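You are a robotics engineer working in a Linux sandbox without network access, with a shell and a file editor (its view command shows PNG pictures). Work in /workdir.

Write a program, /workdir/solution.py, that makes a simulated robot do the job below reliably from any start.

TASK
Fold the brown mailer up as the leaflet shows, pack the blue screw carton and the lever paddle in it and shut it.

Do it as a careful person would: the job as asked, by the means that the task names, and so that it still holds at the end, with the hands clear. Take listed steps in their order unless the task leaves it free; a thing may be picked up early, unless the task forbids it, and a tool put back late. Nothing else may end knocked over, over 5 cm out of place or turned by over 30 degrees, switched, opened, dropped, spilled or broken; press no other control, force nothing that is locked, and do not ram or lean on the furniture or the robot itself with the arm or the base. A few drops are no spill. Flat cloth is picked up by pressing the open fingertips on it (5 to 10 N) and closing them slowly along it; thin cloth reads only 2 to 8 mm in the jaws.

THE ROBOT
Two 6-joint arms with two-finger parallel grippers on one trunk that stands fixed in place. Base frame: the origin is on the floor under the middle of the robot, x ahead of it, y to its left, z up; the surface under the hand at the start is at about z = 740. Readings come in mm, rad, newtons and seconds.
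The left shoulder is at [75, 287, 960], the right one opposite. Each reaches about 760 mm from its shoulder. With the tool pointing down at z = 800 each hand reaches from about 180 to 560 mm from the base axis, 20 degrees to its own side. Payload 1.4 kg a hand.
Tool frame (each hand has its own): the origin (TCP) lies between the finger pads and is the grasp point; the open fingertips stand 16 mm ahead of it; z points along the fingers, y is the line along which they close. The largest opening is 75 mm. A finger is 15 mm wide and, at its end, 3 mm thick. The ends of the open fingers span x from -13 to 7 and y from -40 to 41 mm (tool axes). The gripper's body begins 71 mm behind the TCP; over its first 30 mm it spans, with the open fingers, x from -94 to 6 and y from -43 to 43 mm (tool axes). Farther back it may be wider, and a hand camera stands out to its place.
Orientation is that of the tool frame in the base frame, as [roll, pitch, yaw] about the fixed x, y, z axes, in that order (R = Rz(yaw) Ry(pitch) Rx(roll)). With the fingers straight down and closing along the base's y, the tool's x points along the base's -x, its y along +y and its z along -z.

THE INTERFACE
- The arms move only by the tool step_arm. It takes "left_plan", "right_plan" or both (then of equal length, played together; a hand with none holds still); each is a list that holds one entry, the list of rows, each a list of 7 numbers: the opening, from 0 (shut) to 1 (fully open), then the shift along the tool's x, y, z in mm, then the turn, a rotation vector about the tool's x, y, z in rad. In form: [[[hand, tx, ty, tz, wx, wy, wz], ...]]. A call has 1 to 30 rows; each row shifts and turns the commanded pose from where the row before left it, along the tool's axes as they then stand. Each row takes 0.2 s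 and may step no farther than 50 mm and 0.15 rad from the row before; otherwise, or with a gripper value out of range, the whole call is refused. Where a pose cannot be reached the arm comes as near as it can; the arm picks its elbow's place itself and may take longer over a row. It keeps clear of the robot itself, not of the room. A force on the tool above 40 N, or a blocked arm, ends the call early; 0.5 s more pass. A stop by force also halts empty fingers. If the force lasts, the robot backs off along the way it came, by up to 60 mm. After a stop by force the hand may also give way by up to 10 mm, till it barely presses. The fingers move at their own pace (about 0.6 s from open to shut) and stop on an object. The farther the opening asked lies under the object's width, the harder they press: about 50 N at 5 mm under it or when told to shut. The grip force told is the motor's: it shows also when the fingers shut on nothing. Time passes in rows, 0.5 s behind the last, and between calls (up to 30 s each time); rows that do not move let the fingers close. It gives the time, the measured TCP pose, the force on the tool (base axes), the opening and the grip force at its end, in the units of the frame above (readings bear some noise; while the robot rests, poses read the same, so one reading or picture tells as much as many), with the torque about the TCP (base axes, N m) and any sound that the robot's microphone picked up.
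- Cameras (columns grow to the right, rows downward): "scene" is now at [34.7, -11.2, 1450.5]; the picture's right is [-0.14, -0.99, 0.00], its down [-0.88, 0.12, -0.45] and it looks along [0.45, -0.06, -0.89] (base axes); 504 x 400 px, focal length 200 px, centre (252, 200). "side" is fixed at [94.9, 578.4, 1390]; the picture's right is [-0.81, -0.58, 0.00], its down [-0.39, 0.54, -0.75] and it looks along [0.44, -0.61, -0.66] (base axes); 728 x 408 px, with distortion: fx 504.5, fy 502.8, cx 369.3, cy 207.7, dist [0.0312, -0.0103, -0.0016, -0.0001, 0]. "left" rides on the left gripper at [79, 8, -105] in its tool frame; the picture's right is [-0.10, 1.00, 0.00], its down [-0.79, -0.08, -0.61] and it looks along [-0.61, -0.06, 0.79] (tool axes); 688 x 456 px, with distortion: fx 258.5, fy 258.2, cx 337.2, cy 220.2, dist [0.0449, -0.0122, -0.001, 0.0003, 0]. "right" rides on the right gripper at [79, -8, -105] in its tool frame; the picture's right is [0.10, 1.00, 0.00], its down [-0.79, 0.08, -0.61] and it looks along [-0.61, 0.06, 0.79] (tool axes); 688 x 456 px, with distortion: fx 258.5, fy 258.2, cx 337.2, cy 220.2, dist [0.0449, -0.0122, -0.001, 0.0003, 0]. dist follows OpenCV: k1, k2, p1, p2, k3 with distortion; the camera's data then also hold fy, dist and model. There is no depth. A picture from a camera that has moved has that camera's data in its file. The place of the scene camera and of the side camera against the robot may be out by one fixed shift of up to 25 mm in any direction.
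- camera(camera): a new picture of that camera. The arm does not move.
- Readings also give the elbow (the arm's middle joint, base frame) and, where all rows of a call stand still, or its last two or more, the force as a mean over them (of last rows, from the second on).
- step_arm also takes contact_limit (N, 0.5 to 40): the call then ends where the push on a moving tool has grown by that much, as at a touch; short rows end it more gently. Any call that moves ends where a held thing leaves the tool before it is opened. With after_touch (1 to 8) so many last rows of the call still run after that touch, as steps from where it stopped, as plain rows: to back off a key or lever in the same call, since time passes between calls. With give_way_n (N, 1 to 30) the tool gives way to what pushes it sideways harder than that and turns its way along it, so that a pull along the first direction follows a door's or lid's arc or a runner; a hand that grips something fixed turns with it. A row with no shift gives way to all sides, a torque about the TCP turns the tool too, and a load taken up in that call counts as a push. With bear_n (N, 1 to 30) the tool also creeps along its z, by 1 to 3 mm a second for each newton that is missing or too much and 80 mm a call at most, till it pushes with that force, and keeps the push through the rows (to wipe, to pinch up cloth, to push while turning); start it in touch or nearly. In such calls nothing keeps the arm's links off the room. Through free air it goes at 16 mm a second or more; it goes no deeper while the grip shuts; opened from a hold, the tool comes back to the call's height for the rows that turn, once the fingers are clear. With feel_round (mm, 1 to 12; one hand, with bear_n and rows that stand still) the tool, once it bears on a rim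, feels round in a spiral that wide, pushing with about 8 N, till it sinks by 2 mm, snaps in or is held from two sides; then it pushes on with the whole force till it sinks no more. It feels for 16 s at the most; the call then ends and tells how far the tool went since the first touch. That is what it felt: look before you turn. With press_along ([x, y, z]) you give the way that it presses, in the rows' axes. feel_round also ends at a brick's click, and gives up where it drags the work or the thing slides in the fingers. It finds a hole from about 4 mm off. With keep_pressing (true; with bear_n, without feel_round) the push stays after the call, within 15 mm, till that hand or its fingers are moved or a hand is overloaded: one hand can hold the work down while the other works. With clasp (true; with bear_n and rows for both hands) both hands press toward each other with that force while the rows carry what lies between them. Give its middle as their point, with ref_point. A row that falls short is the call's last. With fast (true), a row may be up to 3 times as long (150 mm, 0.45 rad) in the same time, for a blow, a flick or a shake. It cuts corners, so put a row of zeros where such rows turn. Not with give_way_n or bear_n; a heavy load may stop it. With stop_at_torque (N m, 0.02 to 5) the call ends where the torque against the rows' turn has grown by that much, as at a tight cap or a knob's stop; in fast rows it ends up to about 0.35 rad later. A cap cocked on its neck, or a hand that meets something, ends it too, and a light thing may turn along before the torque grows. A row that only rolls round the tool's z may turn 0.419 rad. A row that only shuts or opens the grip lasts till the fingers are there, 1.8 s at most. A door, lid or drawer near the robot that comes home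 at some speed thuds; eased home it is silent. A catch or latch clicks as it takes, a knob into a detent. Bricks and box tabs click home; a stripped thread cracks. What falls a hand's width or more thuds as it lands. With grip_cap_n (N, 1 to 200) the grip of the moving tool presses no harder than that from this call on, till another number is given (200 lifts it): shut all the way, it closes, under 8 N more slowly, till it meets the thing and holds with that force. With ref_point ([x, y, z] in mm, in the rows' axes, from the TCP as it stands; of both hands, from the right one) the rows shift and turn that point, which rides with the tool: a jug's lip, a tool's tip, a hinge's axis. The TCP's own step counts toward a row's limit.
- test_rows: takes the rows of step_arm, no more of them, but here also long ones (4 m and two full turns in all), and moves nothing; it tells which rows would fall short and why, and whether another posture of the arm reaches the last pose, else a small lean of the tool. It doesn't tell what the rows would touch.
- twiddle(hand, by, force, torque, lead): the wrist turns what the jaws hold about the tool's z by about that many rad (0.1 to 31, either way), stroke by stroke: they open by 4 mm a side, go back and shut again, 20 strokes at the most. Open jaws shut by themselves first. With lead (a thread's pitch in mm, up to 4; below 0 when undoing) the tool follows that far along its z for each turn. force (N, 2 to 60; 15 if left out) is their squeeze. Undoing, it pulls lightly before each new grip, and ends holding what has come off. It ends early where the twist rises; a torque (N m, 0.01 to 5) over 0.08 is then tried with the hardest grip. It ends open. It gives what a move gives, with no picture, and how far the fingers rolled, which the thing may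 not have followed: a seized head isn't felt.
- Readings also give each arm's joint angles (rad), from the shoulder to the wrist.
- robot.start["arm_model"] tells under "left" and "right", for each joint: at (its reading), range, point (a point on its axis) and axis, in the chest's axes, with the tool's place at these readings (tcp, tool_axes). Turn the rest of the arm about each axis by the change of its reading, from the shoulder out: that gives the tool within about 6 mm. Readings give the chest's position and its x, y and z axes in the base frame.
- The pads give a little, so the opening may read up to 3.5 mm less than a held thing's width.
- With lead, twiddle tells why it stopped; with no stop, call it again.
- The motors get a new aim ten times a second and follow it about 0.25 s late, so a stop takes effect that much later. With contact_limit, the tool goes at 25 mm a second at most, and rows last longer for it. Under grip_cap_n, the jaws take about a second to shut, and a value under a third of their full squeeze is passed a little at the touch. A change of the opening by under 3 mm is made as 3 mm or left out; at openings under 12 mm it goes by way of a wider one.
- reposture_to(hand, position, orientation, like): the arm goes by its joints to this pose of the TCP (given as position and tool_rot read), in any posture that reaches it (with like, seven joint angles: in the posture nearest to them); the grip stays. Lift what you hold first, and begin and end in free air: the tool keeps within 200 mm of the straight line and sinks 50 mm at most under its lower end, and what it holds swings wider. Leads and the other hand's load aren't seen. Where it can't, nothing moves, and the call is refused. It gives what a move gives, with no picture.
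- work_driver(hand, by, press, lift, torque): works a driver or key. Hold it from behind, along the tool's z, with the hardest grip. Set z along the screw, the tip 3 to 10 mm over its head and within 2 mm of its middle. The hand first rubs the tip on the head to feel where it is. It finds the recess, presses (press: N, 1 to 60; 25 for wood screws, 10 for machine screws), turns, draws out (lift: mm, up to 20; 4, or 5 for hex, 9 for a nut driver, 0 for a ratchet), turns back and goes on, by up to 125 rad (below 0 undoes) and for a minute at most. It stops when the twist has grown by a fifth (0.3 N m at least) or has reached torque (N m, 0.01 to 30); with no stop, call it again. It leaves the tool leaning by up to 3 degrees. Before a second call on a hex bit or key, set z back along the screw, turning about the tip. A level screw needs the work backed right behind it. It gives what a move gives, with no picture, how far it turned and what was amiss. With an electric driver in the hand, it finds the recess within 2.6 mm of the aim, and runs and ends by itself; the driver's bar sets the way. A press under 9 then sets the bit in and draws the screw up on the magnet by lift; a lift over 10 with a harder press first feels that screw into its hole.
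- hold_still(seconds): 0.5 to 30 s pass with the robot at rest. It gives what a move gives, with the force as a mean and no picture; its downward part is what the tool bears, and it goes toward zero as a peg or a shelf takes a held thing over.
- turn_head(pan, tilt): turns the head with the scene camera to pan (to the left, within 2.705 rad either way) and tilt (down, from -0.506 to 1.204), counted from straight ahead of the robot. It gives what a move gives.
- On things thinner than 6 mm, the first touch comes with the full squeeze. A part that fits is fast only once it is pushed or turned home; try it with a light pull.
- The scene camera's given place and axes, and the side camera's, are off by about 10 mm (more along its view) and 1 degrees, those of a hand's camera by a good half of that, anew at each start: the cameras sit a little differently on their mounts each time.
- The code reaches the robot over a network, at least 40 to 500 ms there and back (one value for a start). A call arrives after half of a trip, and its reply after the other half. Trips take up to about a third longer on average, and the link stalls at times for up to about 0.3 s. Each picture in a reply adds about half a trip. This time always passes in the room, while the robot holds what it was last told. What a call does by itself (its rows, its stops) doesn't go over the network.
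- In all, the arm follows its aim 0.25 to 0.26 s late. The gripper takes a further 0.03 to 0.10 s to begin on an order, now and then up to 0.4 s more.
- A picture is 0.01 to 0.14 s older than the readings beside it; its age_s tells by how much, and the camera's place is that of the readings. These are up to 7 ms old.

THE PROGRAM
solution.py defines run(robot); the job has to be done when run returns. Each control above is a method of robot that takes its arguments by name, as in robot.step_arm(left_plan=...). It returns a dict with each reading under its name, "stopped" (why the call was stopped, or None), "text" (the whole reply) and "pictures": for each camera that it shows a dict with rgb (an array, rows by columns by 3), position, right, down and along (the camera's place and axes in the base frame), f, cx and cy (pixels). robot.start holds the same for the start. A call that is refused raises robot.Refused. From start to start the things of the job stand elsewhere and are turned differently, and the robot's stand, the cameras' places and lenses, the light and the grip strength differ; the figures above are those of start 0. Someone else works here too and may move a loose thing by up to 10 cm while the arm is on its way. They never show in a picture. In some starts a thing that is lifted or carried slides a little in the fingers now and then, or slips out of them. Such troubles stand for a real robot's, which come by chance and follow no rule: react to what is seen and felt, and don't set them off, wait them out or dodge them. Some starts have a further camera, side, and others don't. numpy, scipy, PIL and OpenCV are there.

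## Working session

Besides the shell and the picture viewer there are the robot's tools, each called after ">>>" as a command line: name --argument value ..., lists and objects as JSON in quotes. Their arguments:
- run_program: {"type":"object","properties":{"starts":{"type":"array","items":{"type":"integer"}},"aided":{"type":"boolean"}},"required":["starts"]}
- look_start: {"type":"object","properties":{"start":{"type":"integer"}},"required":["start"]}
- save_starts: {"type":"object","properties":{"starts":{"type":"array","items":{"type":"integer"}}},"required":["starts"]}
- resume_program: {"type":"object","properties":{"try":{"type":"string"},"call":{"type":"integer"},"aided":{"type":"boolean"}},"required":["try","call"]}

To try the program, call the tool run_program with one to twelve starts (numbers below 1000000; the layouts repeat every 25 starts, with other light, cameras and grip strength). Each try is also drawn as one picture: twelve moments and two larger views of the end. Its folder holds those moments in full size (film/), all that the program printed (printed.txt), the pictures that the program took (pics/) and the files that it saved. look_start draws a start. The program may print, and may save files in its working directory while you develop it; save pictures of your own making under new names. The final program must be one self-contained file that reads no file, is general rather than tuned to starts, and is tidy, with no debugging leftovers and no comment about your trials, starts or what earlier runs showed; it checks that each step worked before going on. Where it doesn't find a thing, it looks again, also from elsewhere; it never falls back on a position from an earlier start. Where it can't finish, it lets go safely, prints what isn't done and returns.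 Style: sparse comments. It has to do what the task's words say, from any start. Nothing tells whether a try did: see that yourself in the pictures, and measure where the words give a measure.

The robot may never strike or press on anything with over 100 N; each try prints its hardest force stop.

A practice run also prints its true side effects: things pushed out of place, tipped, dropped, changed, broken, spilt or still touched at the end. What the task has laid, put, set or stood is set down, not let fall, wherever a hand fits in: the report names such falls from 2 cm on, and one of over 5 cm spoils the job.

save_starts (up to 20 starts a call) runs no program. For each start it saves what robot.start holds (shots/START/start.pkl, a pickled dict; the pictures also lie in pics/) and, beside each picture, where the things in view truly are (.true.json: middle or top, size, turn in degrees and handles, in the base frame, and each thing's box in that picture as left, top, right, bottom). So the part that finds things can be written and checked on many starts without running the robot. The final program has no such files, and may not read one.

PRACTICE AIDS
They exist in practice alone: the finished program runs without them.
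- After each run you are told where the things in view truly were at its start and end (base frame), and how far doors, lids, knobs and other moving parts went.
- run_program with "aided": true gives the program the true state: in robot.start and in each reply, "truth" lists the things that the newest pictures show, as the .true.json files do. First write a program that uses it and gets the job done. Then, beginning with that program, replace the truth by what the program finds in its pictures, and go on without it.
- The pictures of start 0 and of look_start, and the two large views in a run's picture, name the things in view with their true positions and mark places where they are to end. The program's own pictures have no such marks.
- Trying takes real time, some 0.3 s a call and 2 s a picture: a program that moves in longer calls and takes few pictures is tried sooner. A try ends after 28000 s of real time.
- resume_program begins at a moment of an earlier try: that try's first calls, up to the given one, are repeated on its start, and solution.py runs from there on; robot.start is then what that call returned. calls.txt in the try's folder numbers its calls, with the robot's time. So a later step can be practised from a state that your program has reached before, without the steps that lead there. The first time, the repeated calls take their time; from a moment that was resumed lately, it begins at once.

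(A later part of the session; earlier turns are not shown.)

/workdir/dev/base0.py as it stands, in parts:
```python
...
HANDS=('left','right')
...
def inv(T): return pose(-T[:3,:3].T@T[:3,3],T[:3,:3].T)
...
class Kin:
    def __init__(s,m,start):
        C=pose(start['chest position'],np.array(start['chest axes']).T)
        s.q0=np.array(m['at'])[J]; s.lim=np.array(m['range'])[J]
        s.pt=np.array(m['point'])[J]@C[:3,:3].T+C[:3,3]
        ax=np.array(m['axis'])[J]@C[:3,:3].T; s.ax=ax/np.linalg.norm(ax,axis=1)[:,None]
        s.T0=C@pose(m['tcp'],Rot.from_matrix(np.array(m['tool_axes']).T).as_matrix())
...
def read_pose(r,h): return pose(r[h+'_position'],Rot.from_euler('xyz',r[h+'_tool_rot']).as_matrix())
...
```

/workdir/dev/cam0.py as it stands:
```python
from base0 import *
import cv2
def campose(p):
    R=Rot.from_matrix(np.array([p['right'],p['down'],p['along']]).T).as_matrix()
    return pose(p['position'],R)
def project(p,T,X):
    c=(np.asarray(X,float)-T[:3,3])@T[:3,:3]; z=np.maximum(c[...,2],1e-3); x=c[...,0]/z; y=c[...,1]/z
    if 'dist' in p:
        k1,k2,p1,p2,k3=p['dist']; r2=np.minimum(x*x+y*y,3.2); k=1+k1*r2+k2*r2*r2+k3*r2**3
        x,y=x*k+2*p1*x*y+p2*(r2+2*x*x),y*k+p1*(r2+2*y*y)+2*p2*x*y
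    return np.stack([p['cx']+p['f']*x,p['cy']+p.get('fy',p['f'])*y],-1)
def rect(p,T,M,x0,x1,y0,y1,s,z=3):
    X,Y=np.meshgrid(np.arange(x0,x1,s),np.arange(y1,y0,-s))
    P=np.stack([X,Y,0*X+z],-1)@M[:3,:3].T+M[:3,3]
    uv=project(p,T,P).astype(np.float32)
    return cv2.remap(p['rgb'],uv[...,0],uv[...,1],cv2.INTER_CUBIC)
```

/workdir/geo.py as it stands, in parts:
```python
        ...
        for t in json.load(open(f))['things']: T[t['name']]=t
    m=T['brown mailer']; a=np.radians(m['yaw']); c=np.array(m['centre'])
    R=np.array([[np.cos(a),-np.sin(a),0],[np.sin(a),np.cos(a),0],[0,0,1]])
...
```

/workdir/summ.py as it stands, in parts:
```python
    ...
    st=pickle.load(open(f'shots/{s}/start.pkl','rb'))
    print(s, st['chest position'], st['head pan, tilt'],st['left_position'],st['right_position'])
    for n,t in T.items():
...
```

View /workdir/v/a.png

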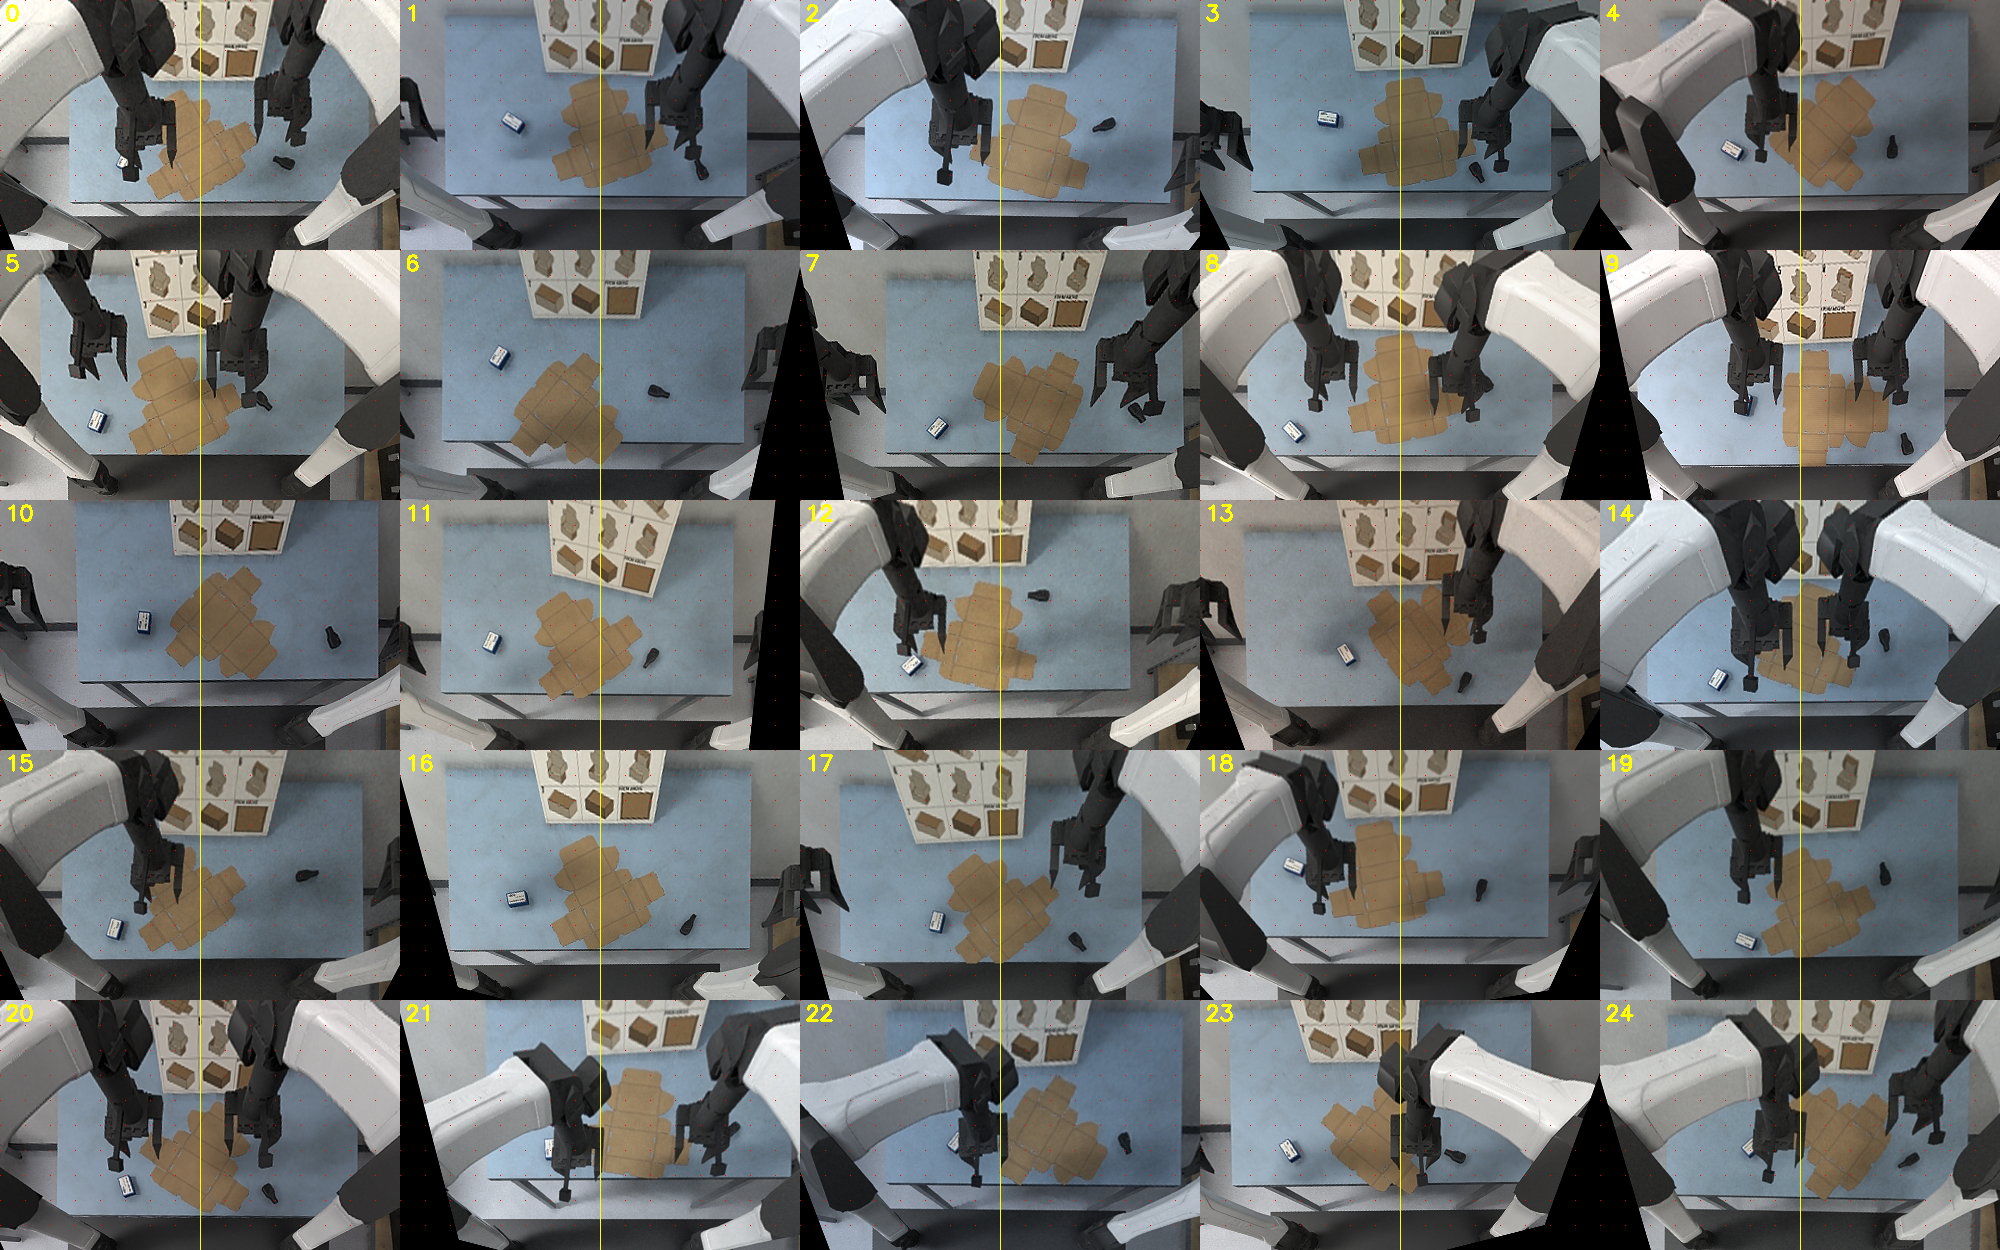

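```bash
cd /workdir/dev
cat > an9.py <<'E'
from cam0 import *
np.set_printoptions(precision=2,suppress=True,linewidth=200)
def tips(p,dark):
    n,lab=cv2.connectedComponents(dark.astype(np.uint8)); out=[]
    C=p['mount']
    for s in (-1,1):
        u,v=project(p,C,[7,s*39,14]); x0,y0=int(u)-35,int(v)-35
        w=dark[y0:y0+90,x0:x0+70].astype(np.uint8)
        n,lab,stt,_=cv2.connectedComponentsWithStats(w); k=np.bincount(lab[-1][lab[-1]>0]).argmax()
        ys,xs=np.nonzero(lab==k); top=ys.min()
        if top==0: return None
        sel=ys<top+5; out.append([x0+xs[sel].mean(),y0+ys[sel].mean()])
    return np.array(out)
ims=[]
for h in HANDS:
    A=[]
    for s in range(25):
        st=pickle.load(open(f'../shots/{s}/start.pkl','rb')); p=st['pictures'][h]; p['mount']=inv(read_pose(st,h))@campose(p)
        g=p['rgb'].max(2); t=tips(p,g<80)
        if s<8: ims.append(cv2.resize(p['rgb'][160:250,220:440],None,fx=2,fy=2,interpolation=cv2.INTER_NEAREST))
        if t is None: continue
        K=np.array([[p['f'],0,p['cx']],[0,p['fy'],p['cy']],[0,0,1]]); xy=cv2.undistortPoints(t[:,None],K,np.array(p['dist'],float))[:,0]
        d=np.c_[xy,[1,1]]@p['mount'][:3,:3].T; X=p['mount'][:3,3]+d*((14.5-p['mount'][2,3])/d[:,2])[:,None]
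        A.append(X[:,:2].ravel()); 
        if s<6: print(h,s,p['rgb'].shape,p['f'],p['mount'][:3,3],st[h+'_opening'],t.ravel(),X[:,:2].ravel())
    A=np.array(A); print(h,len(A),np.median(A,0),A.std(0))
cv2.imwrite('../v/a.png',np.vstack([np.hstack(ims[i:i+4]) for i in range(0,16,4)])[:,:,::-1])
E
python3 an9.py
```

```text
left 0 (456, 688, 3) 258.5 [  78.58    7.82 -105.13] 75.0 [262.15 208.33 397.03 197.41] [ -1.14 -42.59  -1.03  32.74]
left 1 (456, 688, 3) 258.5 [  79.87    7.45 -105.52] 74.9 [264.47 192.35 428.62 170.51] [ 10.26 -38.79  14.72  47.73]
left 2 (456, 688, 3) 258.5 [  78.54    7.81 -105.34] 75.0 [264.54 201.29 437.14 183.78] [  3.28 -39.96   5.24  53.29]
left 3 (456, 688, 3) 258.5 [  78.55    7.79 -105.38] 75.0 [249.95 216.35 400.13 204.4 ] [ -6.37 -51.    -6.46  34.98]
left 4 (456, 688, 3) 258.5 [  79.9     7.69 -105.3 ] 75.0 [252.87 203.63 401.93 190.37] [  3.95 -46.91   4.46  35.09]
left 5 (456, 688, 3) 258.5 [  79.24    7.24 -105.65] 74.9 [270.46 197.5  421.89 183.64] [  6.08 -36.67   6.96  44.94]
left 24 [  4.19 -40.72   4.85  42.27] [6.21 4.61 6.2  5.95]
right 0 (456, 688, 3) 258.5 [  79.48   -8.4  -104.55] 75.0 [250.21 185.37 405.63 196.34] [  6.32 -47.02   7.72  35.94]
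right 1 (456, 688, 3) 258.5 [  79.41   -7.78 -105.02] 74.9 [265.91 201.3  398.43 211.61] [ -3.19 -39.13  -3.06  35.3 ]
right 2 (456, 688, 3) 258.5 [  79.07   -8.1  -104.54] 75.0 [260.53 181.63 442.44 165.44] [  8.49 -41.21  26.43  49.63]
right 3 (456, 688, 3) 258.5 [  78.93   -7.88 -104.62] 75.0 [271.   187.24 413.13 199.32] [  5.61 -35.9    5.48  40.96]
right 5 (456, 688, 3) 258.5 [  79.5    -7.74 -104.72] 74.9 [249.57 192.63 394.69 204.44] [  1.58 -47.26   1.76  32.04]
right 23 [  5.61 -41.21   5.3   38.36] [4.5  5.44 6.12 3.61]
```

View /workdir/v/a.png

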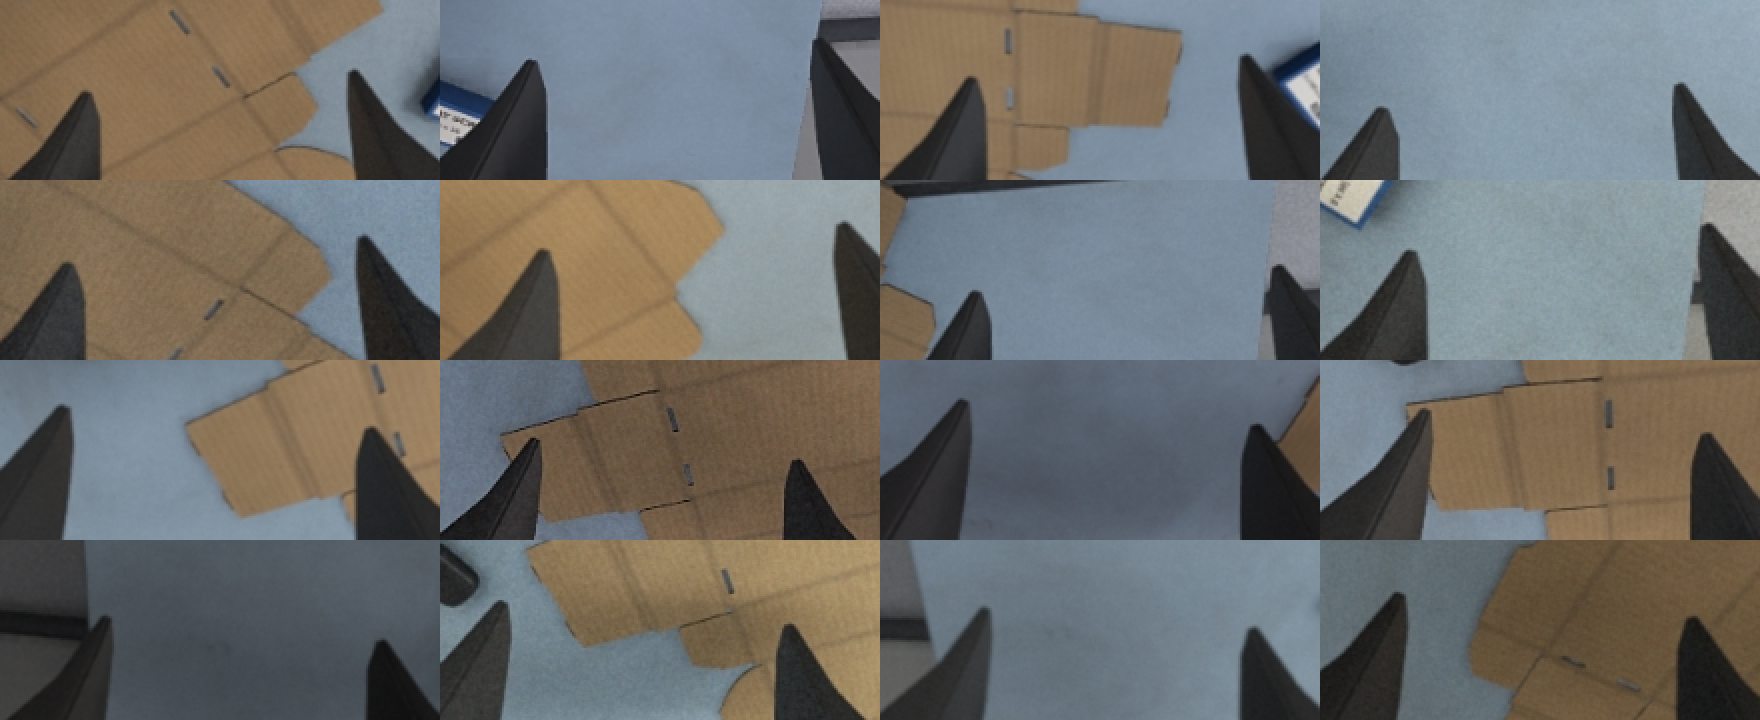

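```bash
cd /workdir/dev; cat > p1_core.py <<'E'
"""Folds the roll-end mailer, packs the screw carton and the lever paddle, and shuts the lid."""
import cv2
import numpy as np
from scipy.optimize import least_squares
from scipy.spatial.transform import Rotation

TABLE = 740.0
CARD = 3.0
JOINTS = [0, 1, 3, 4, 5, 6]
STIFFNESS = np.array([80, 80, 80, 10, 10, 10.0])
TIP = np.array([1.5, 0, 16.0])
UP = np.array([0, 0, 1.0])


class Failed(Exception):
    pass


# ---------------------------------------------------------------- geometry

def turn(v):
    return Rotation.from_rotvec(v).as_matrix()


def turn_of(R):
    return Rotation.from_matrix(R).as_rotvec()


def about(axis, degrees):
    return turn(np.radians(degrees) * np.asarray(axis, float))


def pose(p=(0, 0, 0), R=None):
    T = np.eye(4)
    T[:3, 3] = p
    if R is not None:
        T[:3, :3] = R
    return T


def inv(T):
    return pose(-T[:3, :3].T @ T[:3, 3], T[:3, :3].T)


def apply(T, P):
    return np.asarray(P, float) @ T[:3, :3].T + T[:3, 3]


def nudge(x):
    return pose(x[:3], turn(np.asarray(x[3:6]) / 1000))


def flat(x, y, yaw):
    return pose([x, y, TABLE], about(UP, yaw))


def yaw_of(T):
    return np.degrees(np.arctan2(T[1, 0], T[0, 0]))


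def wrap(degrees):
    return (degrees + 180) % 360 - 180


def facing(heading=0, pitch=0, roll=0):
    """Fingers down, camera looking along heading; pitch swings them that way, roll to its left."""
    return about(UP, heading) @ about([1, 0, 0], roll) @ about([0, -1, 0], pitch) @ np.diag([-1.0, 1, -1])


def raised(T, dz):
    return pose(T[:3, 3] + dz * UP, T[:3, :3])


def between(A, B, t):
    R = A[:3, :3] @ turn(turn_of(A[:3, :3].T @ B[:3, :3]) * t)
    return pose(A[:3, 3] + (B[:3, 3] - A[:3, 3]) * t, R)


def gap(A, B):
    return np.linalg.norm(A[:3, 3] - B[:3, 3]), np.linalg.norm(turn_of(A[:3, :3].T @ B[:3, :3]))


def unit(v):
    v = np.asarray(v, float)
    return v / (np.linalg.norm(v, axis=-1, keepdims=True) + 1e-9)


# ---------------------------------------------------------------- arms

class Arm:
    """One arm: its kinematics, its calibration and its joint friction."""

    SPREAD = np.array([10, 10, 8, 15, 15, 15, 20, 30, 30, 45, 35, 25, 5, 5, 8, 12, 12, 12, 2, 1.5, 1.5])
    PRIOR = np.r_[np.zeros(18), 4, 1.5, 1.5]

    def __init__(self, name, start):
        self.name, self.side = name, 1 if name == "left" else -1
        model = start["arm_model"][name]
        chest = pose(start["chest position"], np.array(start["chest axes"]).T)
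        self.zero = np.array(model["at"])[JOINTS]
        self.range = np.array(model["range"])[JOINTS]
        self.points = apply(chest, np.array(model["point"])[JOINTS])
        self.axes = unit(np.array(model["axis"])[JOINTS] @ chest[:3, :3].T)
        self.home = chest @ pose(model["tcp"], Rotation.from_matrix(np.array(model["tool_axes"]).T).as_matrix())
        self.mount = inv(self.home) @ Picture(start["pictures"][name]).place
        self.cal = self.PRIOR.copy()
        self.q, self.aim = self.zero.copy(), self.zero.copy()
        self.sent = self.home.copy()
        self.drag = {1: np.array([6, 21, 12, 19, 19, 15.0]) / 1000, -1: np.array([-6, -26, -19, -19, -19, -15.0]) / 1000}
        self.grip = 1.0
        self.opening = 75.0
        self.goal = self.tip()

    def chain(self, q):
        T, axes, points = np.eye(4), [], []
        for R, p, a in zip(turn(self.axes * (q - self.zero)[:, None]), self.points, self.axes):
            axes.append(T[:3, :3] @ a)
            points.append(T[:3, :3] @ p + T[:3, 3])
            T = T @ pose(p - R @ p, R)
        return T @ self.home, np.array(axes), np.array(points)

    def jacobian(self, q, point=(0, 0, 0)):
        T, axes, points = self.chain(q)
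        T = T @ pose(point)
        return T, np.vstack([np.cross(axes, T[:3, 3] - points).T, axes.T])

    def footing(self, cal):
        centre = pose([400, 0, 800])
        return centre @ nudge(cal[:6]) @ inv(centre)

    def lag(self):
        return self.aim - self.q

    def links(self, q=None, lag=None, cal=None):
        """Joint angles of the links: the readings, less the gears' play, plus the offsets."""
        q, lag = self.q if q is None else q, self.lag() if lag is None else lag
        cal = self.cal if cal is None else cal
        return q + (cal[6:12] - np.r_[cal[18:21], 0, 0, 0] * np.tanh(lag / 0.005)) / 1000

    def tool(self, q=None, lag=None, cal=None):
        cal = self.cal if cal is None else cal
        return self.footing(cal) @ self.chain(self.links(q, lag, cal))[0]

    def tip(self):
        return self.tool() @ pose(TIP)

    def camera(self, q=None, lag=None, cal=None):
        cal = self.cal if cal is None else cal
        return self.tool(q, lag, cal) @ self.mount @ nudge(cal[12:18])

    def solve(self, T, q):
        """Link angles that put the fingertips at T, and how far they miss."""
        T = inv(self.footing(self.cal)) @ T
        limits = self.range + self.cal[6:12, None] / 1000 + [0.05, -0.05]
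        weight = np.array([1, 1, 1, 200, 200, 200.0])
        for _ in range(50):
            F, J = self.jacobian(q, TIP)
            error = np.r_[T[:3, 3] - F[:3, 3], turn_of(T[:3, :3] @ F[:3, :3].T)] * weight
            if np.linalg.norm(error) < 0.05:
                break
            J = J * weight[:, None]
            step = np.linalg.solve(J.T @ J + 25 * np.eye(6), J.T @ error)
            q = np.clip(q + step * min(1, 0.4 / np.abs(step).max()), limits[:, 0], limits[:, 1])
        return q, np.linalg.norm(error)

    def reaches(self, T):
        return self.solve(T, self.links())[1] < 1

    def load(self, q):
        T, J = self.jacobian(q, [-44, 0, -130])
        return np.array([1, 0.35 + 0.65 * abs(J[2, 1]) / 380, 1, 1, 1, 1])

    def aims(self, path, pushes):
        """Motor aims along a path of fingertip poses, leading each joint by its friction."""
        q = self.links()
        extreme, way, out = q.copy(), np.zeros(6), []
        slack = np.array([1.2, 1.5, 1.5, 3, 4, 6]) / 1000
        play = np.r_[self.cal[18:21], 0, 0, 0] / 1000
        for T, push in zip(path, pushes):
            q, miss = self.solve(T, q)
            if miss > 12:
                raise Failed(f"the {self.name} hand cannot reach {np.round(T[:3, 3])}")
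            moved = q - extreme
            way = np.where(np.abs(moved) > slack, np.sign(moved), way)
            extreme = np.where(moved * way > 0, q, extreme)
            ahead, behind = self.drag[1] * self.load(q) + play, self.drag[-1] * self.load(q) - play
            lead = np.where(way > 0, ahead, np.where(way < 0, behind, np.clip(self.lag(), 0.6 * behind, 0.6 * ahead)))
            if push is not None:
                lead = lead + self.jacobian(q, TIP)[1][:3].T @ push / 1000 / STIFFNESS
            out.append(np.clip(q - self.cal[6:12] / 1000 + lead, self.range[:, 0] + 0.004, self.range[:, 1] - 0.004))
        self.way = way
        return out

    def learn(self, before):
        """Updates the friction from a move through free air."""
        lag = self.lag() / self.load(self.q)
        for j in range(6):
            way = int(self.way[j])
            if way and (self.q[j] - before[j]) * way > 0.004 and 0.3 < lag[j] / self.drag[way][j] < 2.2:
                self.drag[way][j] += 0.3 * (lag[j] - self.drag[way][j])


class Rig:
    """Both arms and the cameras."""

    def __init__(self, robot):
        self.robot = robot
        self.left, self.right = Arm("left", robot.start), Arm("right", robot.start)
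        self.arms = (self.left, self.right)
        self.sounds = []

    def take(self, reply):
        for arm in self.arms:
            arm.q = np.array(reply[arm.name + "_joint angles"])[JOINTS]
            arm.opening = reply[arm.name + "_opening"]
        self.sounds += [line for line in reply["text"].splitlines() if "sound" in line or "heard" in line]
        return reply

    def send(self, aims, grips=None, **options):
        """Plays motor aims, one per row, for one or both arms."""
        grips = grips or {}
        rows, last = {arm: [] for arm in aims}, {arm: arm.sent for arm in aims}
        for i in range(max(map(len, aims.values()))):
            new = {arm: arm.chain(q[min(i, len(q) - 1)])[0] for arm, q in aims.items()}
            parts = 1 + max(int(max(d / 49, a / 0.147)) for d, a in (gap(last[arm], new[arm]) for arm in aims))
            for arm in aims:
                if arm in grips:
                    arm.grip = grips[arm][min(i, len(grips[arm]) - 1)]
                steps = [between(last[arm], new[arm], k / parts) for k in range(parts + 1)]
                for A, B in zip(steps, steps[1:]):
                    D = inv(A) @ B
                    rows[arm].append([float(v) for v in np.r_[arm.grip, D[:3, 3], turn_of(D[:3, :3])]])
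            last = new
        for k in range(0, len(next(iter(rows.values()))), 30):
            reply = self.take(self.robot.step_arm(**{arm.name + "_plan": [r[k:k + 30]] for arm, r in rows.items()}, **options))
            trouble = reply["stopped"] or next((key for key in reply if "reach" in key or "short" in key), None)
            if trouble:
                self.resync(aims)
                raise Failed(f"a move was cut short: {trouble} {reply.get(trouble, '')}")
        for arm, q in aims.items():
            arm.sent, arm.aim = last[arm], q[-1]

    def resync(self, arms):
        for arm in arms:
            arm.aim, arm.sent = arm.q.copy(), arm.chain(arm.q)[0]
            arm.goal = arm.tip()

    def follow(self, paths, push=None, grips=None, free=False, rest=1, **options):
        """Takes the fingertips along paths (a pose per row), pushing with the given forces."""
        aims, before = {}, {}
        for arm, path in paths.items():
            force = (push or {}).get(arm)
            forces = [None] * len(path) if force is None else np.broadcast_to(force, (len(path), 3))
            aims[arm] = arm.aims(path, forces)
            aims[arm] += aims[arm][-1:] * rest
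            before[arm], arm.goal = arm.q, path[-1]
        self.send(aims, grips, **options)
        if free:
            for arm in paths:
                arm.learn(before[arm])

    def line(self, start, poses, step):
        path = []
        for B in poses:
            distance, angle = gap(start, B)
            count = max(1, int(np.ceil(max(distance / step, angle / min(0.13, step / 100)))))
            path += [between(start, B, (i + 1) / count) for i in range(count)]
            start = B
        return path

    def move(self, goals, step=40, free=True, exact=0, **options):
        """Straight lines through one or more poses for each arm; exact is a tolerance in mm."""
        paths = {arm: self.line(arm.goal, T if isinstance(T, list) else [T], step) for arm, T in goals.items()}
        self.follow(paths, free=free, **options)
        for _ in range(3 if exact else 0):
            off = {arm: [arm.goal] for arm in goals if gap(arm.tip(), arm.goal)[0] > exact}
            if not off:
                break
            self.trim(off)

    def trim(self, arms):
        aims = {}
        for arm in arms:
            miss = arm.solve(arm.goal, arm.links())[0] - arm.links()
            fresh = arm.aims([arm.goal], [None])[0]
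            onward = (miss * arm.lag() > 0) & (np.abs(arm.lag()) > 0.5 * np.abs(fresh - arm.q - miss))
            aims[arm] = [np.where(onward, arm.aim + miss, fresh)] * 2
        self.send(aims)

    def jaws(self, grips, **options):
        self.send({arm: [arm.aim] * 2 for arm in grips}, {arm: [g] for arm, g in grips.items()}, **options)

    def look(self, arm=None):
        name = arm.name if arm else "scene"
        picture = Picture(self.robot.camera(camera=name)["pictures"][name])
        if arm:
            picture.arm, picture.q, picture.lag, picture.place = arm, arm.q.copy(), arm.lag(), arm.camera()
        return picture


# ---------------------------------------------------------------- pictures

class Picture:
    def __init__(self, data):
        self.rgb = np.asarray(data["rgb"])
        self.focal = np.array([data["f"], data.get("fy", data["f"])])
        self.centre = np.array([data["cx"], data["cy"]])
        self.dist = np.array(data.get("dist", [0] * 5), float)
        axes = Rotation.from_matrix(np.array([data["right"], data["down"], data["along"]]).T).as_matrix()
        self.place = pose(data["position"], axes)
        self.arm = None

    def project(self, P, place=None):
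        T = self.place if place is None else place
        c = (np.asarray(P, float) - T[:3, 3]) @ T[:3, :3]
        x, y = (c[..., i] / np.maximum(c[..., 2], 1e-2) for i in (0, 1))
        k1, k2, p1, p2, _ = self.dist
        r = np.minimum(x * x + y * y, 3.2)
        k = 1 + k1 * r + k2 * r * r
        xy = np.stack([x * k + 2 * p1 * x * y + p2 * (r + 2 * x * x), y * k + p1 * (r + 2 * y * y) + 2 * p2 * x * y], -1)
        return self.centre + self.focal * xy

    def sample(self, image, uv, outside=np.nan):
        uv = np.clip(uv, -1e4, 1e4).astype(np.float32)
        return cv2.remap(image, uv[..., 0], uv[..., 1], cv2.INTER_LINEAR, borderValue=(outside,) * 3)

    def channels(self):
        """Brightness, red over blue, and that ratio relative to the card's own."""
        if not hasattr(self, "cache"):
            rgb = cv2.GaussianBlur(self.rgb.astype(np.float32), (0, 0), 0.7)
            light, red = rgb.mean(2) + 8, rgb[..., 0] - rgb[..., 2]
            warmth = red / light
            warm = warmth[(warmth > 0.3) & (light > 45)]
            self.cache = light, red, warmth - (np.median(warm) if warm.size > 300 else 0.55)
        return self.cache
E
cat > p2_see.py <<'E'


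# ---------------------------------------------------------------- the flat blank

# The blank's frame: origin under the middle of its floor, x to its right, y toward the lid.
HALF_WIDTH, HALF_DEPTH, WALL = 93.2, 56.5, 65.0
BLANK = [(0, -121.4), (90, -121.4), (93, -118.5), (120, -117.5), (141, -104), (141, -58), (158, -58), (159, -54.4),
         (227.5, -51), (227.5, 51), (159, 54.4), (158, 58), (141, 58), (141, 104), (120, 117.5), (88, 119), (88, 125),
         (100, 129.5), (110, 137), (125, 153), (138, 170), (138, 204), (82, 223), (77, 231), (77, 270), (71.5, 283.5),
         (58, 289.5), (0, 289.5)]
CUT_EDGES = {
    "front": [[(12, -121.4), (88, -121.4)]],
    "front ear": [[(93, -118.5), (120, -117.5), (141, -104), (141, -64)]],
    "side": [[(144, -58), (157, -58)], [(160, -54.3), (227.5, -51), (227.5, -41)], [(227.5, -17), (227.5, 17)],
             [(227.5, 41), (227.5, 51), (160, 54.3)], [(157, 58), (144, 58)]],
    "back ear": [[(141, 64), (141, 104), (120, 117.5), (105, 118)]],
    "lid": [[(100, 129.5), (110, 137), (125, 153), (138, 170), (138, 204), (84, 222.5)],
            [(77, 234), (77, 270), (71.5, 283.5), (58, 289.5), (0, 289.5)]],
}


def outline(parts=CUT_EDGES, sides=(1, -1)):
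    """Points along the blank's cut edges, with their outward normals."""
    points, normals = [], []
    for line in (np.array(line, float) for part in parts for line in CUT_EDGES[part]):
        for a, b in zip(line, line[1:]):
            count, t = max(1, int(np.linalg.norm(b - a) / 4)), unit(b - a)
            for k in range(count):
                x, y = a + (b - a) * (k + 0.5) / count
                points += [[s * x, y, CARD] for s in sides]
                normals += [[s * t[1], -t[0], 0] for s in sides]
    return np.array(points), np.array(normals)


def find_edges(picture, place, points, normals, reach):
    """Looks across each outline point for the step from card to background."""
    light, red, tone = picture.channels()
    points = points.copy()
    points[((place[:3, 3] - points) * normals).sum(1) > 0, 2] -= CARD / 2
    uv = picture.project(points, place)
    along = picture.project(points + np.cross(UP, normals), place) - uv
    across = unit(np.c_[along[:, 1], -along[:, 0]])
    across *= np.sign(((picture.project(points + normals, place) - uv) * across).sum(1))[:, None]
    steps = np.arange(-reach - 3, reach + 3.1, 0.5)
    light, red, tone = (picture.sample(c, uv[:, None] + across[:, None] * steps[:, None]) for c in (light, red, tone))
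    drop = red[:, 4:-8] - red[:, 8:-4]
    fits = (tone[:, :-12] > -0.22) & (tone[:, 12:] < -0.36) & (light[:, 12:] > 0.72 * light[:, :-12])
    score = np.where(fits, np.nan_to_num(drop), 0)
    rows, best = np.arange(len(uv)), np.clip(score.argmax(1), 1, score.shape[1] - 2)
    a, b, c = (drop[rows, best + k] for k in (-1, 0, 1))
    offset = steps[6:-6][best] + 0.5 * np.clip(0.5 * (a - c) / np.minimum(a - 2 * b + c, -1e-3), -1, 1)
    good = (score[rows, best] > 6) & np.isfinite(offset) & ((points - place[:3, 3]) @ place[:3, 2] > 30)
    return points[good], (uv + across * offset[:, None])[good], across[good]


def edge_errors(picture, place, edges):
    points, uv, across = edges
    return ((picture.project(points, place) - uv) * across).sum(1)


def fit_camera(picture, place, model):
    """The camera's place in the blank's frame, from the outline; None if it does not fit."""
    for reach in (40, 25, 12, 5, 3):
        edges = find_edges(picture, place, *model, reach)
        if len(edges[0]) < 60:
            return None
        fit = least_squares(lambda x: np.r_[edge_errors(picture, place @ nudge(x), edges), x[:3] / 20, x[3:] / 100],
                            np.zeros(6), loss="cauchy", f_scale=max(0.6, reach / 6), x_scale=[1, 1, 1, 5, 5, 5])
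        place = place @ nudge(fit.x)
    if np.median(np.abs(fit.fun)) > 0.6:
        return None
    return place, fit.jac.T @ fit.jac


def fit_blank(pictures, blank, model, reaches=(20, 10, 4)):
    """Slides and turns the blank on the table till its outline fits the pictures."""
    def shifted(x):
        return blank @ pose([x[0], x[1], 0], about(UP, x[2] / 3))

    for reach in reaches:
        found = [(p, find_edges(p, inv(blank) @ p.place, *model, reach)) for p in pictures]
        count = sum(len(edges[0]) for _, edges in found)
        if count < 20:
            return blank, 0
        fit = least_squares(lambda x: np.concatenate([edge_errors(p, inv(shifted(x)) @ p.place, e) for p, e in found] + [x / 20]),
                            np.zeros(3), loss="cauchy", f_scale=max(1, reach / 5))
        blank = shifted(fit.x)
    return blank, int((np.abs(fit.fun) < 2).sum())


class TopView:
    """A picture laid out on a level plane."""

    def __init__(self, picture, z=TABLE, x=(80, 900), y=(-750, 750), size=4.0):
        self.size, self.origin = size, np.array([x[0], y[0]], float)
        X, Y = np.meshgrid(np.arange(*x, size), np.arange(*y, size), indexing="ij")
        self.xy = np.stack([X, Y], -1)
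        uv = picture.project(np.stack([X, Y, np.full(X.shape, z)], -1))
        self.light, self.red, self.tone = (picture.sample(c, uv) for c in picture.channels())
        self.rgb = picture.sample(picture.rgb.astype(np.float32), uv)


def search_blank(picture):
    """The best place and turn for the blank's shape among the brown of the scene picture."""
    view = TopView(picture, x=(-100, 1100), y=(-900, 900), size=6.0)
    brown = np.where(np.isnan(view.tone), 0, np.where(view.tone > -0.25, 1, -1)).astype(np.float32)
    shape = np.array(BLANK + [(-x, y) for x, y in BLANK[::-1]])
    best = (-np.inf, None)
    for yaw in range(0, 360, 4):
        corners = shape @ about(UP, yaw)[:2, :2].T / view.size + 55
        mask = cv2.fillPoly(np.zeros((111, 111), np.uint8), [np.round(corners[:, ::-1] * 16).astype(np.int32)], 1, shift=4)
        ring = cv2.dilate(mask, np.ones((7, 7), np.uint8)) - mask
        match = cv2.matchTemplate(brown, (mask / mask.sum() - 0.5 * ring / ring.sum()).astype(np.float32), cv2.TM_CCORR)
        i, j = np.unravel_index(match.argmax(), match.shape)
        if match[i, j] > best[0]:
            best = (match[i, j], flat(*view.xy[i + 55, j + 55], yaw))
    return best[1] if best[0] > 0.9 else None


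def fingertip_pixels(pictures):
    """Where the two open fingertips are in a hand camera: they stay dark whatever lies behind."""
    bright = np.percentile([cv2.GaussianBlur(p.rgb.max(2).astype(np.float32), (0, 0), 0.6) for p in pictures], 60, axis=0)
    found = []
    for side in (-1, 1):
        u, v = pictures[0].project([5, side * 39.3, 14.8], pictures[0].arm.mount).astype(int)
        window = bright[v - 45:v + 60, u - 45:u + 45]
        level = (np.percentile(window[-25:], 15) + np.median(window[:25])) / 2
        _, labels = cv2.connectedComponents((window < level).astype(np.uint8))
        rows, columns = np.nonzero(labels == np.bincount(labels[-1], labels[-1] > 0).argmax())
        end = rows < rows.min() + 5
        if rows.min() == 0 or end.sum() > 60:
            return None
        found.append([u - 45 + columns[end].mean(), v - 45 + rows[end].mean()])
    return np.array(found)


def calibrate(arms, views, tips, blanks):
    """Fits both arms' errors and the blank's places to hand pictures of the blank.

    A view is (picture, the camera's place in the blank's frame, its weight, index into blanks).
    """
    size = len(Arm.PRIOR)
    floor = np.diag(np.array([0.6, 0.6, 0.6, 3, 3, 3]) ** 2)
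    weights = [np.linalg.cholesky(np.linalg.inv(np.linalg.inv(info) + floor)).T for _, _, info, _ in views]

    def split(x):
        moved = [B @ pose([a, b, 0], about(UP, c / 3)) for B, (a, b, c) in zip(blanks, x[2 * size:].reshape(-1, 3))]
        return {arm: x[i * size:(i + 1) * size] for i, arm in enumerate(arms)}, moved

    def errors(x):
        cals, moved = split(x)
        out = []
        for (picture, place, _, index), weight in zip(views, weights):
            D = inv(moved[index] @ place) @ picture.arm.camera(picture.q, picture.lag, cals[picture.arm])
            out.append(weight @ np.r_[D[:3, 3], 1000 * turn_of(D[:3, :3])])
        for arm, cal in cals.items():
            picture = next(view[0] for view in views if view[0].arm is arm)
            seen = picture.project([[5, -39.3, 14.8], [5, 39.3, 14.8]], arm.mount @ nudge(cal[12:18]))
            out += [(seen - tips[arm]).ravel() / 0.5, (cal - Arm.PRIOR) / Arm.SPREAD]
        return np.concatenate(out)

    fit = least_squares(errors, np.r_[arms[0].cal, arms[1].cal, np.zeros(3 * len(blanks))], loss="soft_l1", f_scale=2.0, max_nfev=15)
    cals, moved = split(fit.x)
    for arm in arms:
        arm.cal = cals[arm]
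    return moved, np.sqrt((fit.fun[:6 * len(views)].reshape(-1, 6) ** 2).mean(1))
E
cat > p3_job.py <<'E'


# ---------------------------------------------------------------- the job

class Job(Rig):
    def __init__(self, robot):
        super().__init__(robot)
        self.views, self.blanks, self.tips = [], [], {}
        self.box = None

    def parked(self, arm):
        return pose([290, arm.side * 420, 950], facing(arm.side * 10))

    def park(self, *arms):
        self.move({arm: [raised(arm.goal, max(0, 930 - arm.goal[2, 3])), self.parked(arm)] for arm in arms or self.arms}, step=48)

    def find_blank(self):
        self.park()
        for pan, tilt in ((0, 1.1), (0.25, 1.0), (-0.25, 1.0)):
            self.take(self.robot.turn_head(pan=pan, tilt=tilt))
            self.scene = self.look()
            blank = search_blank(self.scene)
            if blank is not None:
                self.box = fit_blank([self.scene], blank, outline(), (4, 3, 2))[0]
                return
        raise Failed("the flat mailer is not in sight")

    def survey(self, stations):
        """Both hands look at the flat blank from several sides; this calibrates them."""
        model, index = outline(), len(self.blanks)
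        self.blanks.append(self.box)
        middle = apply(self.box, [0, 30, 0])
        for arm in self.arms:
            pictures = []
            for dx, dy, z, heading, pitch, roll in stations:
                spot = [np.clip(middle[0] + dx, 270, 520), middle[1] + arm.side * dy, TABLE + z]
                T = pose(spot, facing(-arm.side * heading, pitch, arm.side * roll))
                if not arm.reaches(T):
                    continue
                self.move({arm: T})
                pictures.append(self.look(arm))
                fit = fit_camera(pictures[-1], inv(self.box) @ pictures[-1].place, model)
                if fit:
                    self.views.append((pictures[-1], *fit, index))
            if arm not in self.tips:
                self.tips[arm] = fingertip_pixels(pictures)
            self.park(arm)
        self.blanks, misfit = calibrate(self.arms, self.views, self.tips, self.blanks)
        self.box = self.blanks[-1]
        note("calibration", np.round(misfit, 1), *(np.round(a.cal, 1) for a in self.arms))
        for arm in self.arms:
            arm.goal = arm.tip()


STATIONS = [(-40, 60, 150, 20, -20, 0), (-60, -40, 110, -15, -10, 20), (30, -20, 170, 30, -35, -10), (60, 30, 90, 90, -15, 15),
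            (-20, 110, 100, 95, 10, -10), (80, 60, 140, 135, -15, 0), (-40, 120, 70, 55, 0, -25), (-90, 0, 70, 0, 10, 0)]
E
cat > harness.py <<'E'
"""dev only: builds the program from its parts, adds checkpoints, logging and debug pictures"""
import os, sys, pickle, types, glob, time, traceback
import numpy as np
np.set_printoptions(precision=1,suppress=True,linewidth=220)
def load():
    m=types.ModuleType('prog'); sys.modules['prog']=m; m.note=note
    for f in sorted(glob.glob('/workdir/dev/p[0-9]_*.py')): exec(compile(open(f).read(),f,'exec'),m.__dict__)
    return m
LOG=[None]
def note(*a):
    s=' '.join(str(round(float(x),1)) if isinstance(x,(float,np.floating)) else str(x) for x in a)
    if LOG[0] is None: print(s)
    else: LOG[0].write(s+'\n'); LOG[0].flush()
class Wrap:
    def __init__(s,robot,n=0): s.r=robot; s.n=n; s.start=robot.start; s.Refused=robot.Refused; s.truth=robot.start.get('truth'); s.last=robot.start; s.T={}
    def __getattr__(s,k):
        f=getattr(s.r,k)
        def g(**kw):
            r=f(**kw); s.n+=1
            if r.get('truth'): s.truth=r['truth']
            if 'time_s' in r: s.last=r
            for key in r:
                if key not in KNOWN and not key.startswith(('left_','right_')) and 'joints allow' not in key: note('  [',s.n,key,':',r[key],']')
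            if r.get('stopped'): note('  [',s.n,'STOPPED',r['stopped'],']')
            return r
        return g
KNOWN={'stopped','text','time_s','chest position','chest axes','head pan, tilt','truth','pictures','taken'}
def short(n): return n.replace('brown mailer ','').replace('right ','R').replace('left ','L').replace(' wall','').replace('front ear','fe').replace('back ear','be').replace('lid wing','wing')
def state(job,tag='',cams=('scene',)):
    """takes pictures (so the truth is fresh) and logs the true angles"""
    T={}
    for c in cams:
        r=job.robot.camera(camera=c); SHOTS.append((f'{job.robot.n} {tag}',r['pictures'][c]['rgb'],c))
        for t in r.get('truth') or []: T[t['name']]=t
    m=T.get('brown mailer',{})
    note(f'#{job.robot.n}',tag,'| box',m.get('centre'),m.get('yaw'),m.get('tilt'),'|',' '.join(f"{short(n)}={t['now']:.0f}" for n,t in sorted(T.items()) if 'now' in t and abs(t['now'])>1.5))
    return T
SHOTS=[]
def sheet():
    import cv2
    if not SHOTS: return
    ims=[]
    for tag,rgb,c in SHOTS:
        rgb=np.asarray(rgb)
        if c=='scene': rgb=rgb[90:290,110:394]
        im=cv2.resize(rgb,(560,380),interpolation=cv2.INTER_CUBIC); im=(255*(im/255.)**0.8).astype(np.uint8)
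        cv2.putText(im,tag,(5,20),0,0.6,(255,255,0),2); ims.append(im)
    for k in range(0,len(ims),12):
        P=ims[k:k+12]; P+=[P[0]*0]*(-len(P)%3)
        cv2.imwrite(f'sheet{k//12}.jpg',np.vstack([np.hstack(P[i:i+3]) for i in range(0,len(P),3)])[:,:,::-1],[1,88])
def mark(job,name):
    w=job.robot; job.robot=None
    for p in [v[0] for v in job.views]+[getattr(job,'scene',None)]:
        if p is not None and hasattr(p,'cache'): del p.cache
    pickle.dump((job,w.n),open(f'ck_{name}.pkl','wb')); job.robot=w
    note('== checkpoint',name,'call',w.n,'t',w.last.get('time_s'))
def begin(robot,m,ck=None):
    LOG[0]=open('log.txt','w')
    if ck is None: return m.Job(Wrap(robot))
    job,n=pickle.load(open(f'/workdir/runs/{ck[0]}/ck_{ck[1]}.pkl','rb')); job.robot=Wrap(robot,n); return job
def guard(f):
    def run(robot):
        t=time.time()
        try: f(robot)
        except Exception: note(traceback.format_exc()[-900:])
        finally: sheet(); note('real s',time.time()-t)
    return run
E
cat > ../solution.py <<'E'
import sys; sys.path.insert(0,'/workdir/dev')
from harness import *
m=load(); globals().update({k:v for k,v in m.__dict__.items() if k[0]!='_'})
@guard
def run(robot):
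    j=begin(robot,m)
    j.find_blank(); note('scene',j.box[:3,3],yaw_of(j.box))
    j.survey(STATIONS); note('box',j.box[:3,3],yaw_of(j.box),list(j.tips.values()))
    mark(j,'cal')
    for arm in j.arms:
        j.jaws({arm:0})
        for x,y,hd,pt in ((-50,0,-40,0),(50,60,-90,-20),(0,-80,0,20)):
            T=j.box@pose([arm.side*x,y,CARD]); T[:3,:3]=facing(arm.side*hd,pt)
            j.move({arm:raised(T,30)}); e=arm.tip()[:3,3]-arm.goal[:3,3]
            j.move({arm:raised(T,8)},step=8); e1=arm.tip()[:3,3]-arm.goal[:3,3]
            j.move({arm:raised(T,8)},exact=1); e2=arm.tip()[:3,3]-arm.goal[:3,3]
            j.move({arm:T},step=3,free=False,push={arm:[0,0,-4]}); e3=arm.tip()[:3,3]-arm.goal[:3,3]
            f3=j.robot.last[arm.name+'_contact_force']
            j.move({arm:T},free=False,push={arm:[0,0,-15]}); e4=arm.tip()[:3,3]-arm.goal[:3,3]
            note(arm.name,e,e1,e2,'touch',e3,f3,e4,j.robot.last[arm.name+'_contact_force'])
            j.move({arm:raised(T,30)})
        note(arm.drag[1]*1000,arm.drag[-1]*1000)
        j.park(arm)
    state(j,'end')
E
```

```text
(no output)
```

>>> run_program --starts '[8]' --aided true

```text
start 8: the program ran to its end; ended at 31 s after 16 calls; force stops 0; side effects: none; picture: runs/007_start8/film.png
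truly, at the start (base frame, mm): brown mailer middle [426.0, -13.0, 741.0], turned -79.0 degrees; blue screw carton middle [332.0, 430.0, 750.0], turned -137.0 degrees; brown mailer inside top [430.0, -12.0, 743.0], turned -79.0 degrees; lever paddle middle [528.0, -310.0, 748.0], turned -148.0 degrees; brown mailer left inner wall middle [388.0, 180.0, 741.0], turned to 0.0 degrees (shut 90.0, open 0.0); brown mailer right front ear middle [361.0, -143.0, 741.0], turned to -0.0 degrees (shut 90.0, open 0.0); brown mailer left wall top middle [395.0, 146.0, 741.0], turned to 0.0 degrees (shut 90.0, open 0.0); brown mailer left outer wall middle [402.0, 111.0, 741.0], turned to -0.0 degrees (shut 90.0, open 0.0); brown mailer front wall middle [339.0, -30.0, 741.0], turned to 0.0 degrees (shut 90.0, open 0.0); brown mailer left front ear middle [318.0, 83.0, 741.0], turned to -0.0 degrees (shut 90.0, open 0.0); brown mailer right outer wall middle [450.0, -137.0, 741.0], turned to -0.0 degrees (shut 90.0, open 0.0); brown mailer right wall top middle [456.0, -172.0, 741.0], turned to 0.0 degrees (shut 90.0, open 0.0); brown mailer left back ear middle [490.0, 116.0, 741.0], turned to 0.0 degrees (shut 90.0, open 0.0); brown mailer right inner wall middle [463.0, -207.0, 741.0], turned to 0.0 degrees (shut 90.0, open 0.0); brown mailer right back ear middle [534.0, -109.0, 741.0], turned to 0.0 degrees (shut 90.0, open 0.0); brown mailer back wall middle [513.0, 4.0, 741.0], turned to -0.0 degrees (shut 90.0, open 0.0)
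truly, at the end (base frame, mm): brown mailer middle [426.0, -13.0, 741.0], turned -79.0 degrees; blue screw carton middle [332.0, 430.0, 750.0], turned -137.0 degrees; brown mailer inside top [430.0, -12.0, 743.0], turned -79.0 degrees; lever paddle middle [528.0, -310.0, 748.0], turned -148.0 degrees; brown mailer right back ear middle [534.0, -109.0, 741.0], turned to 0.0 degrees (shut 90.0, open 0.0); brown mailer back wall middle [513.0, 4.0, 741.0], turned to -0.0 degrees (shut 90.0, open 0.0); brown mailer right outer wall middle [450.0, -137.0, 741.0], turned to -0.0 degrees (shut 90.0, open 0.0); brown mailer right lid wing middle [619.0, -84.0, 741.0], turned to 0.0 degrees (shut 90.0, open 0.0); brown mailer right wall top middle [456.0, -172.0, 741.0], turned to 0.0 degrees (shut 90.0, open 0.0); brown mailer lid middle [599.0, 20.0, 741.0], turned to -0.0 degrees (shut 90.0, open 0.0); brown mailer right inner wall middle [463.0, -207.0, 741.0], turned to 0.0 degrees (shut 90.0, open 0.0); brown mailer right front ear middle [361.0, -143.0, 741.0], turned to -0.0 degrees (shut 90.0, open 0.0); brown mailer front wall middle [339.0, -30.0, 741.0], turned to 0.0 degrees (shut 90.0, open 0.0); brown mailer tuck flap middle [681.0, 36.0, 741.0], turned to -0.0 degrees (shut 90.0, open 0.0); brown mailer left back ear middle [490.0, 116.0, 741.0], turned to 0.0 degrees (shut 90.0, open 0.0); brown mailer left lid wing middle [579.0, 124.0, 741.0], turned to 0.0 degrees (shut 90.0, open 0.0)
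truly, parts that move: brown mailer left inner wall turns from 90 (shut) to 0 (open) degrees: 0 at the start, 0 to 0 on the way, 0 at the end; brown mailer right front ear turns from 90 (shut) to 0 (open) degrees: -0 at the start, -0 to -0 on the way, -0 at the end; brown mailer left wall top turns from 90 (shut) to 0 (open) degrees: 0 at the start, 0 to 0 on the way, 0 at the end; brown mailer left outer wall turns from 90 (shut) to 0 (open) degrees: -0 at the start, -0 to -0 on the way, -0 at the end; brown mailer front wall turns from 90 (shut) to 0 (open) degrees: 0 at the start, 0 to 0 on the way, 0 at the end; brown mailer left front ear turns from 90 (shut) to 0 (open) degrees: -0 at the start, -0 to -0 on the way, -0 at the end; brown mailer right outer wall turns from 90 (shut) to 0 (open) degrees: -0 at the start, -0 to -0 on the way, -0 at the end; brown mailer right wall top turns from 90 (shut) to 0 (open) degrees: 0 at the start, 0 to 0 on the way, 0 at the end
```

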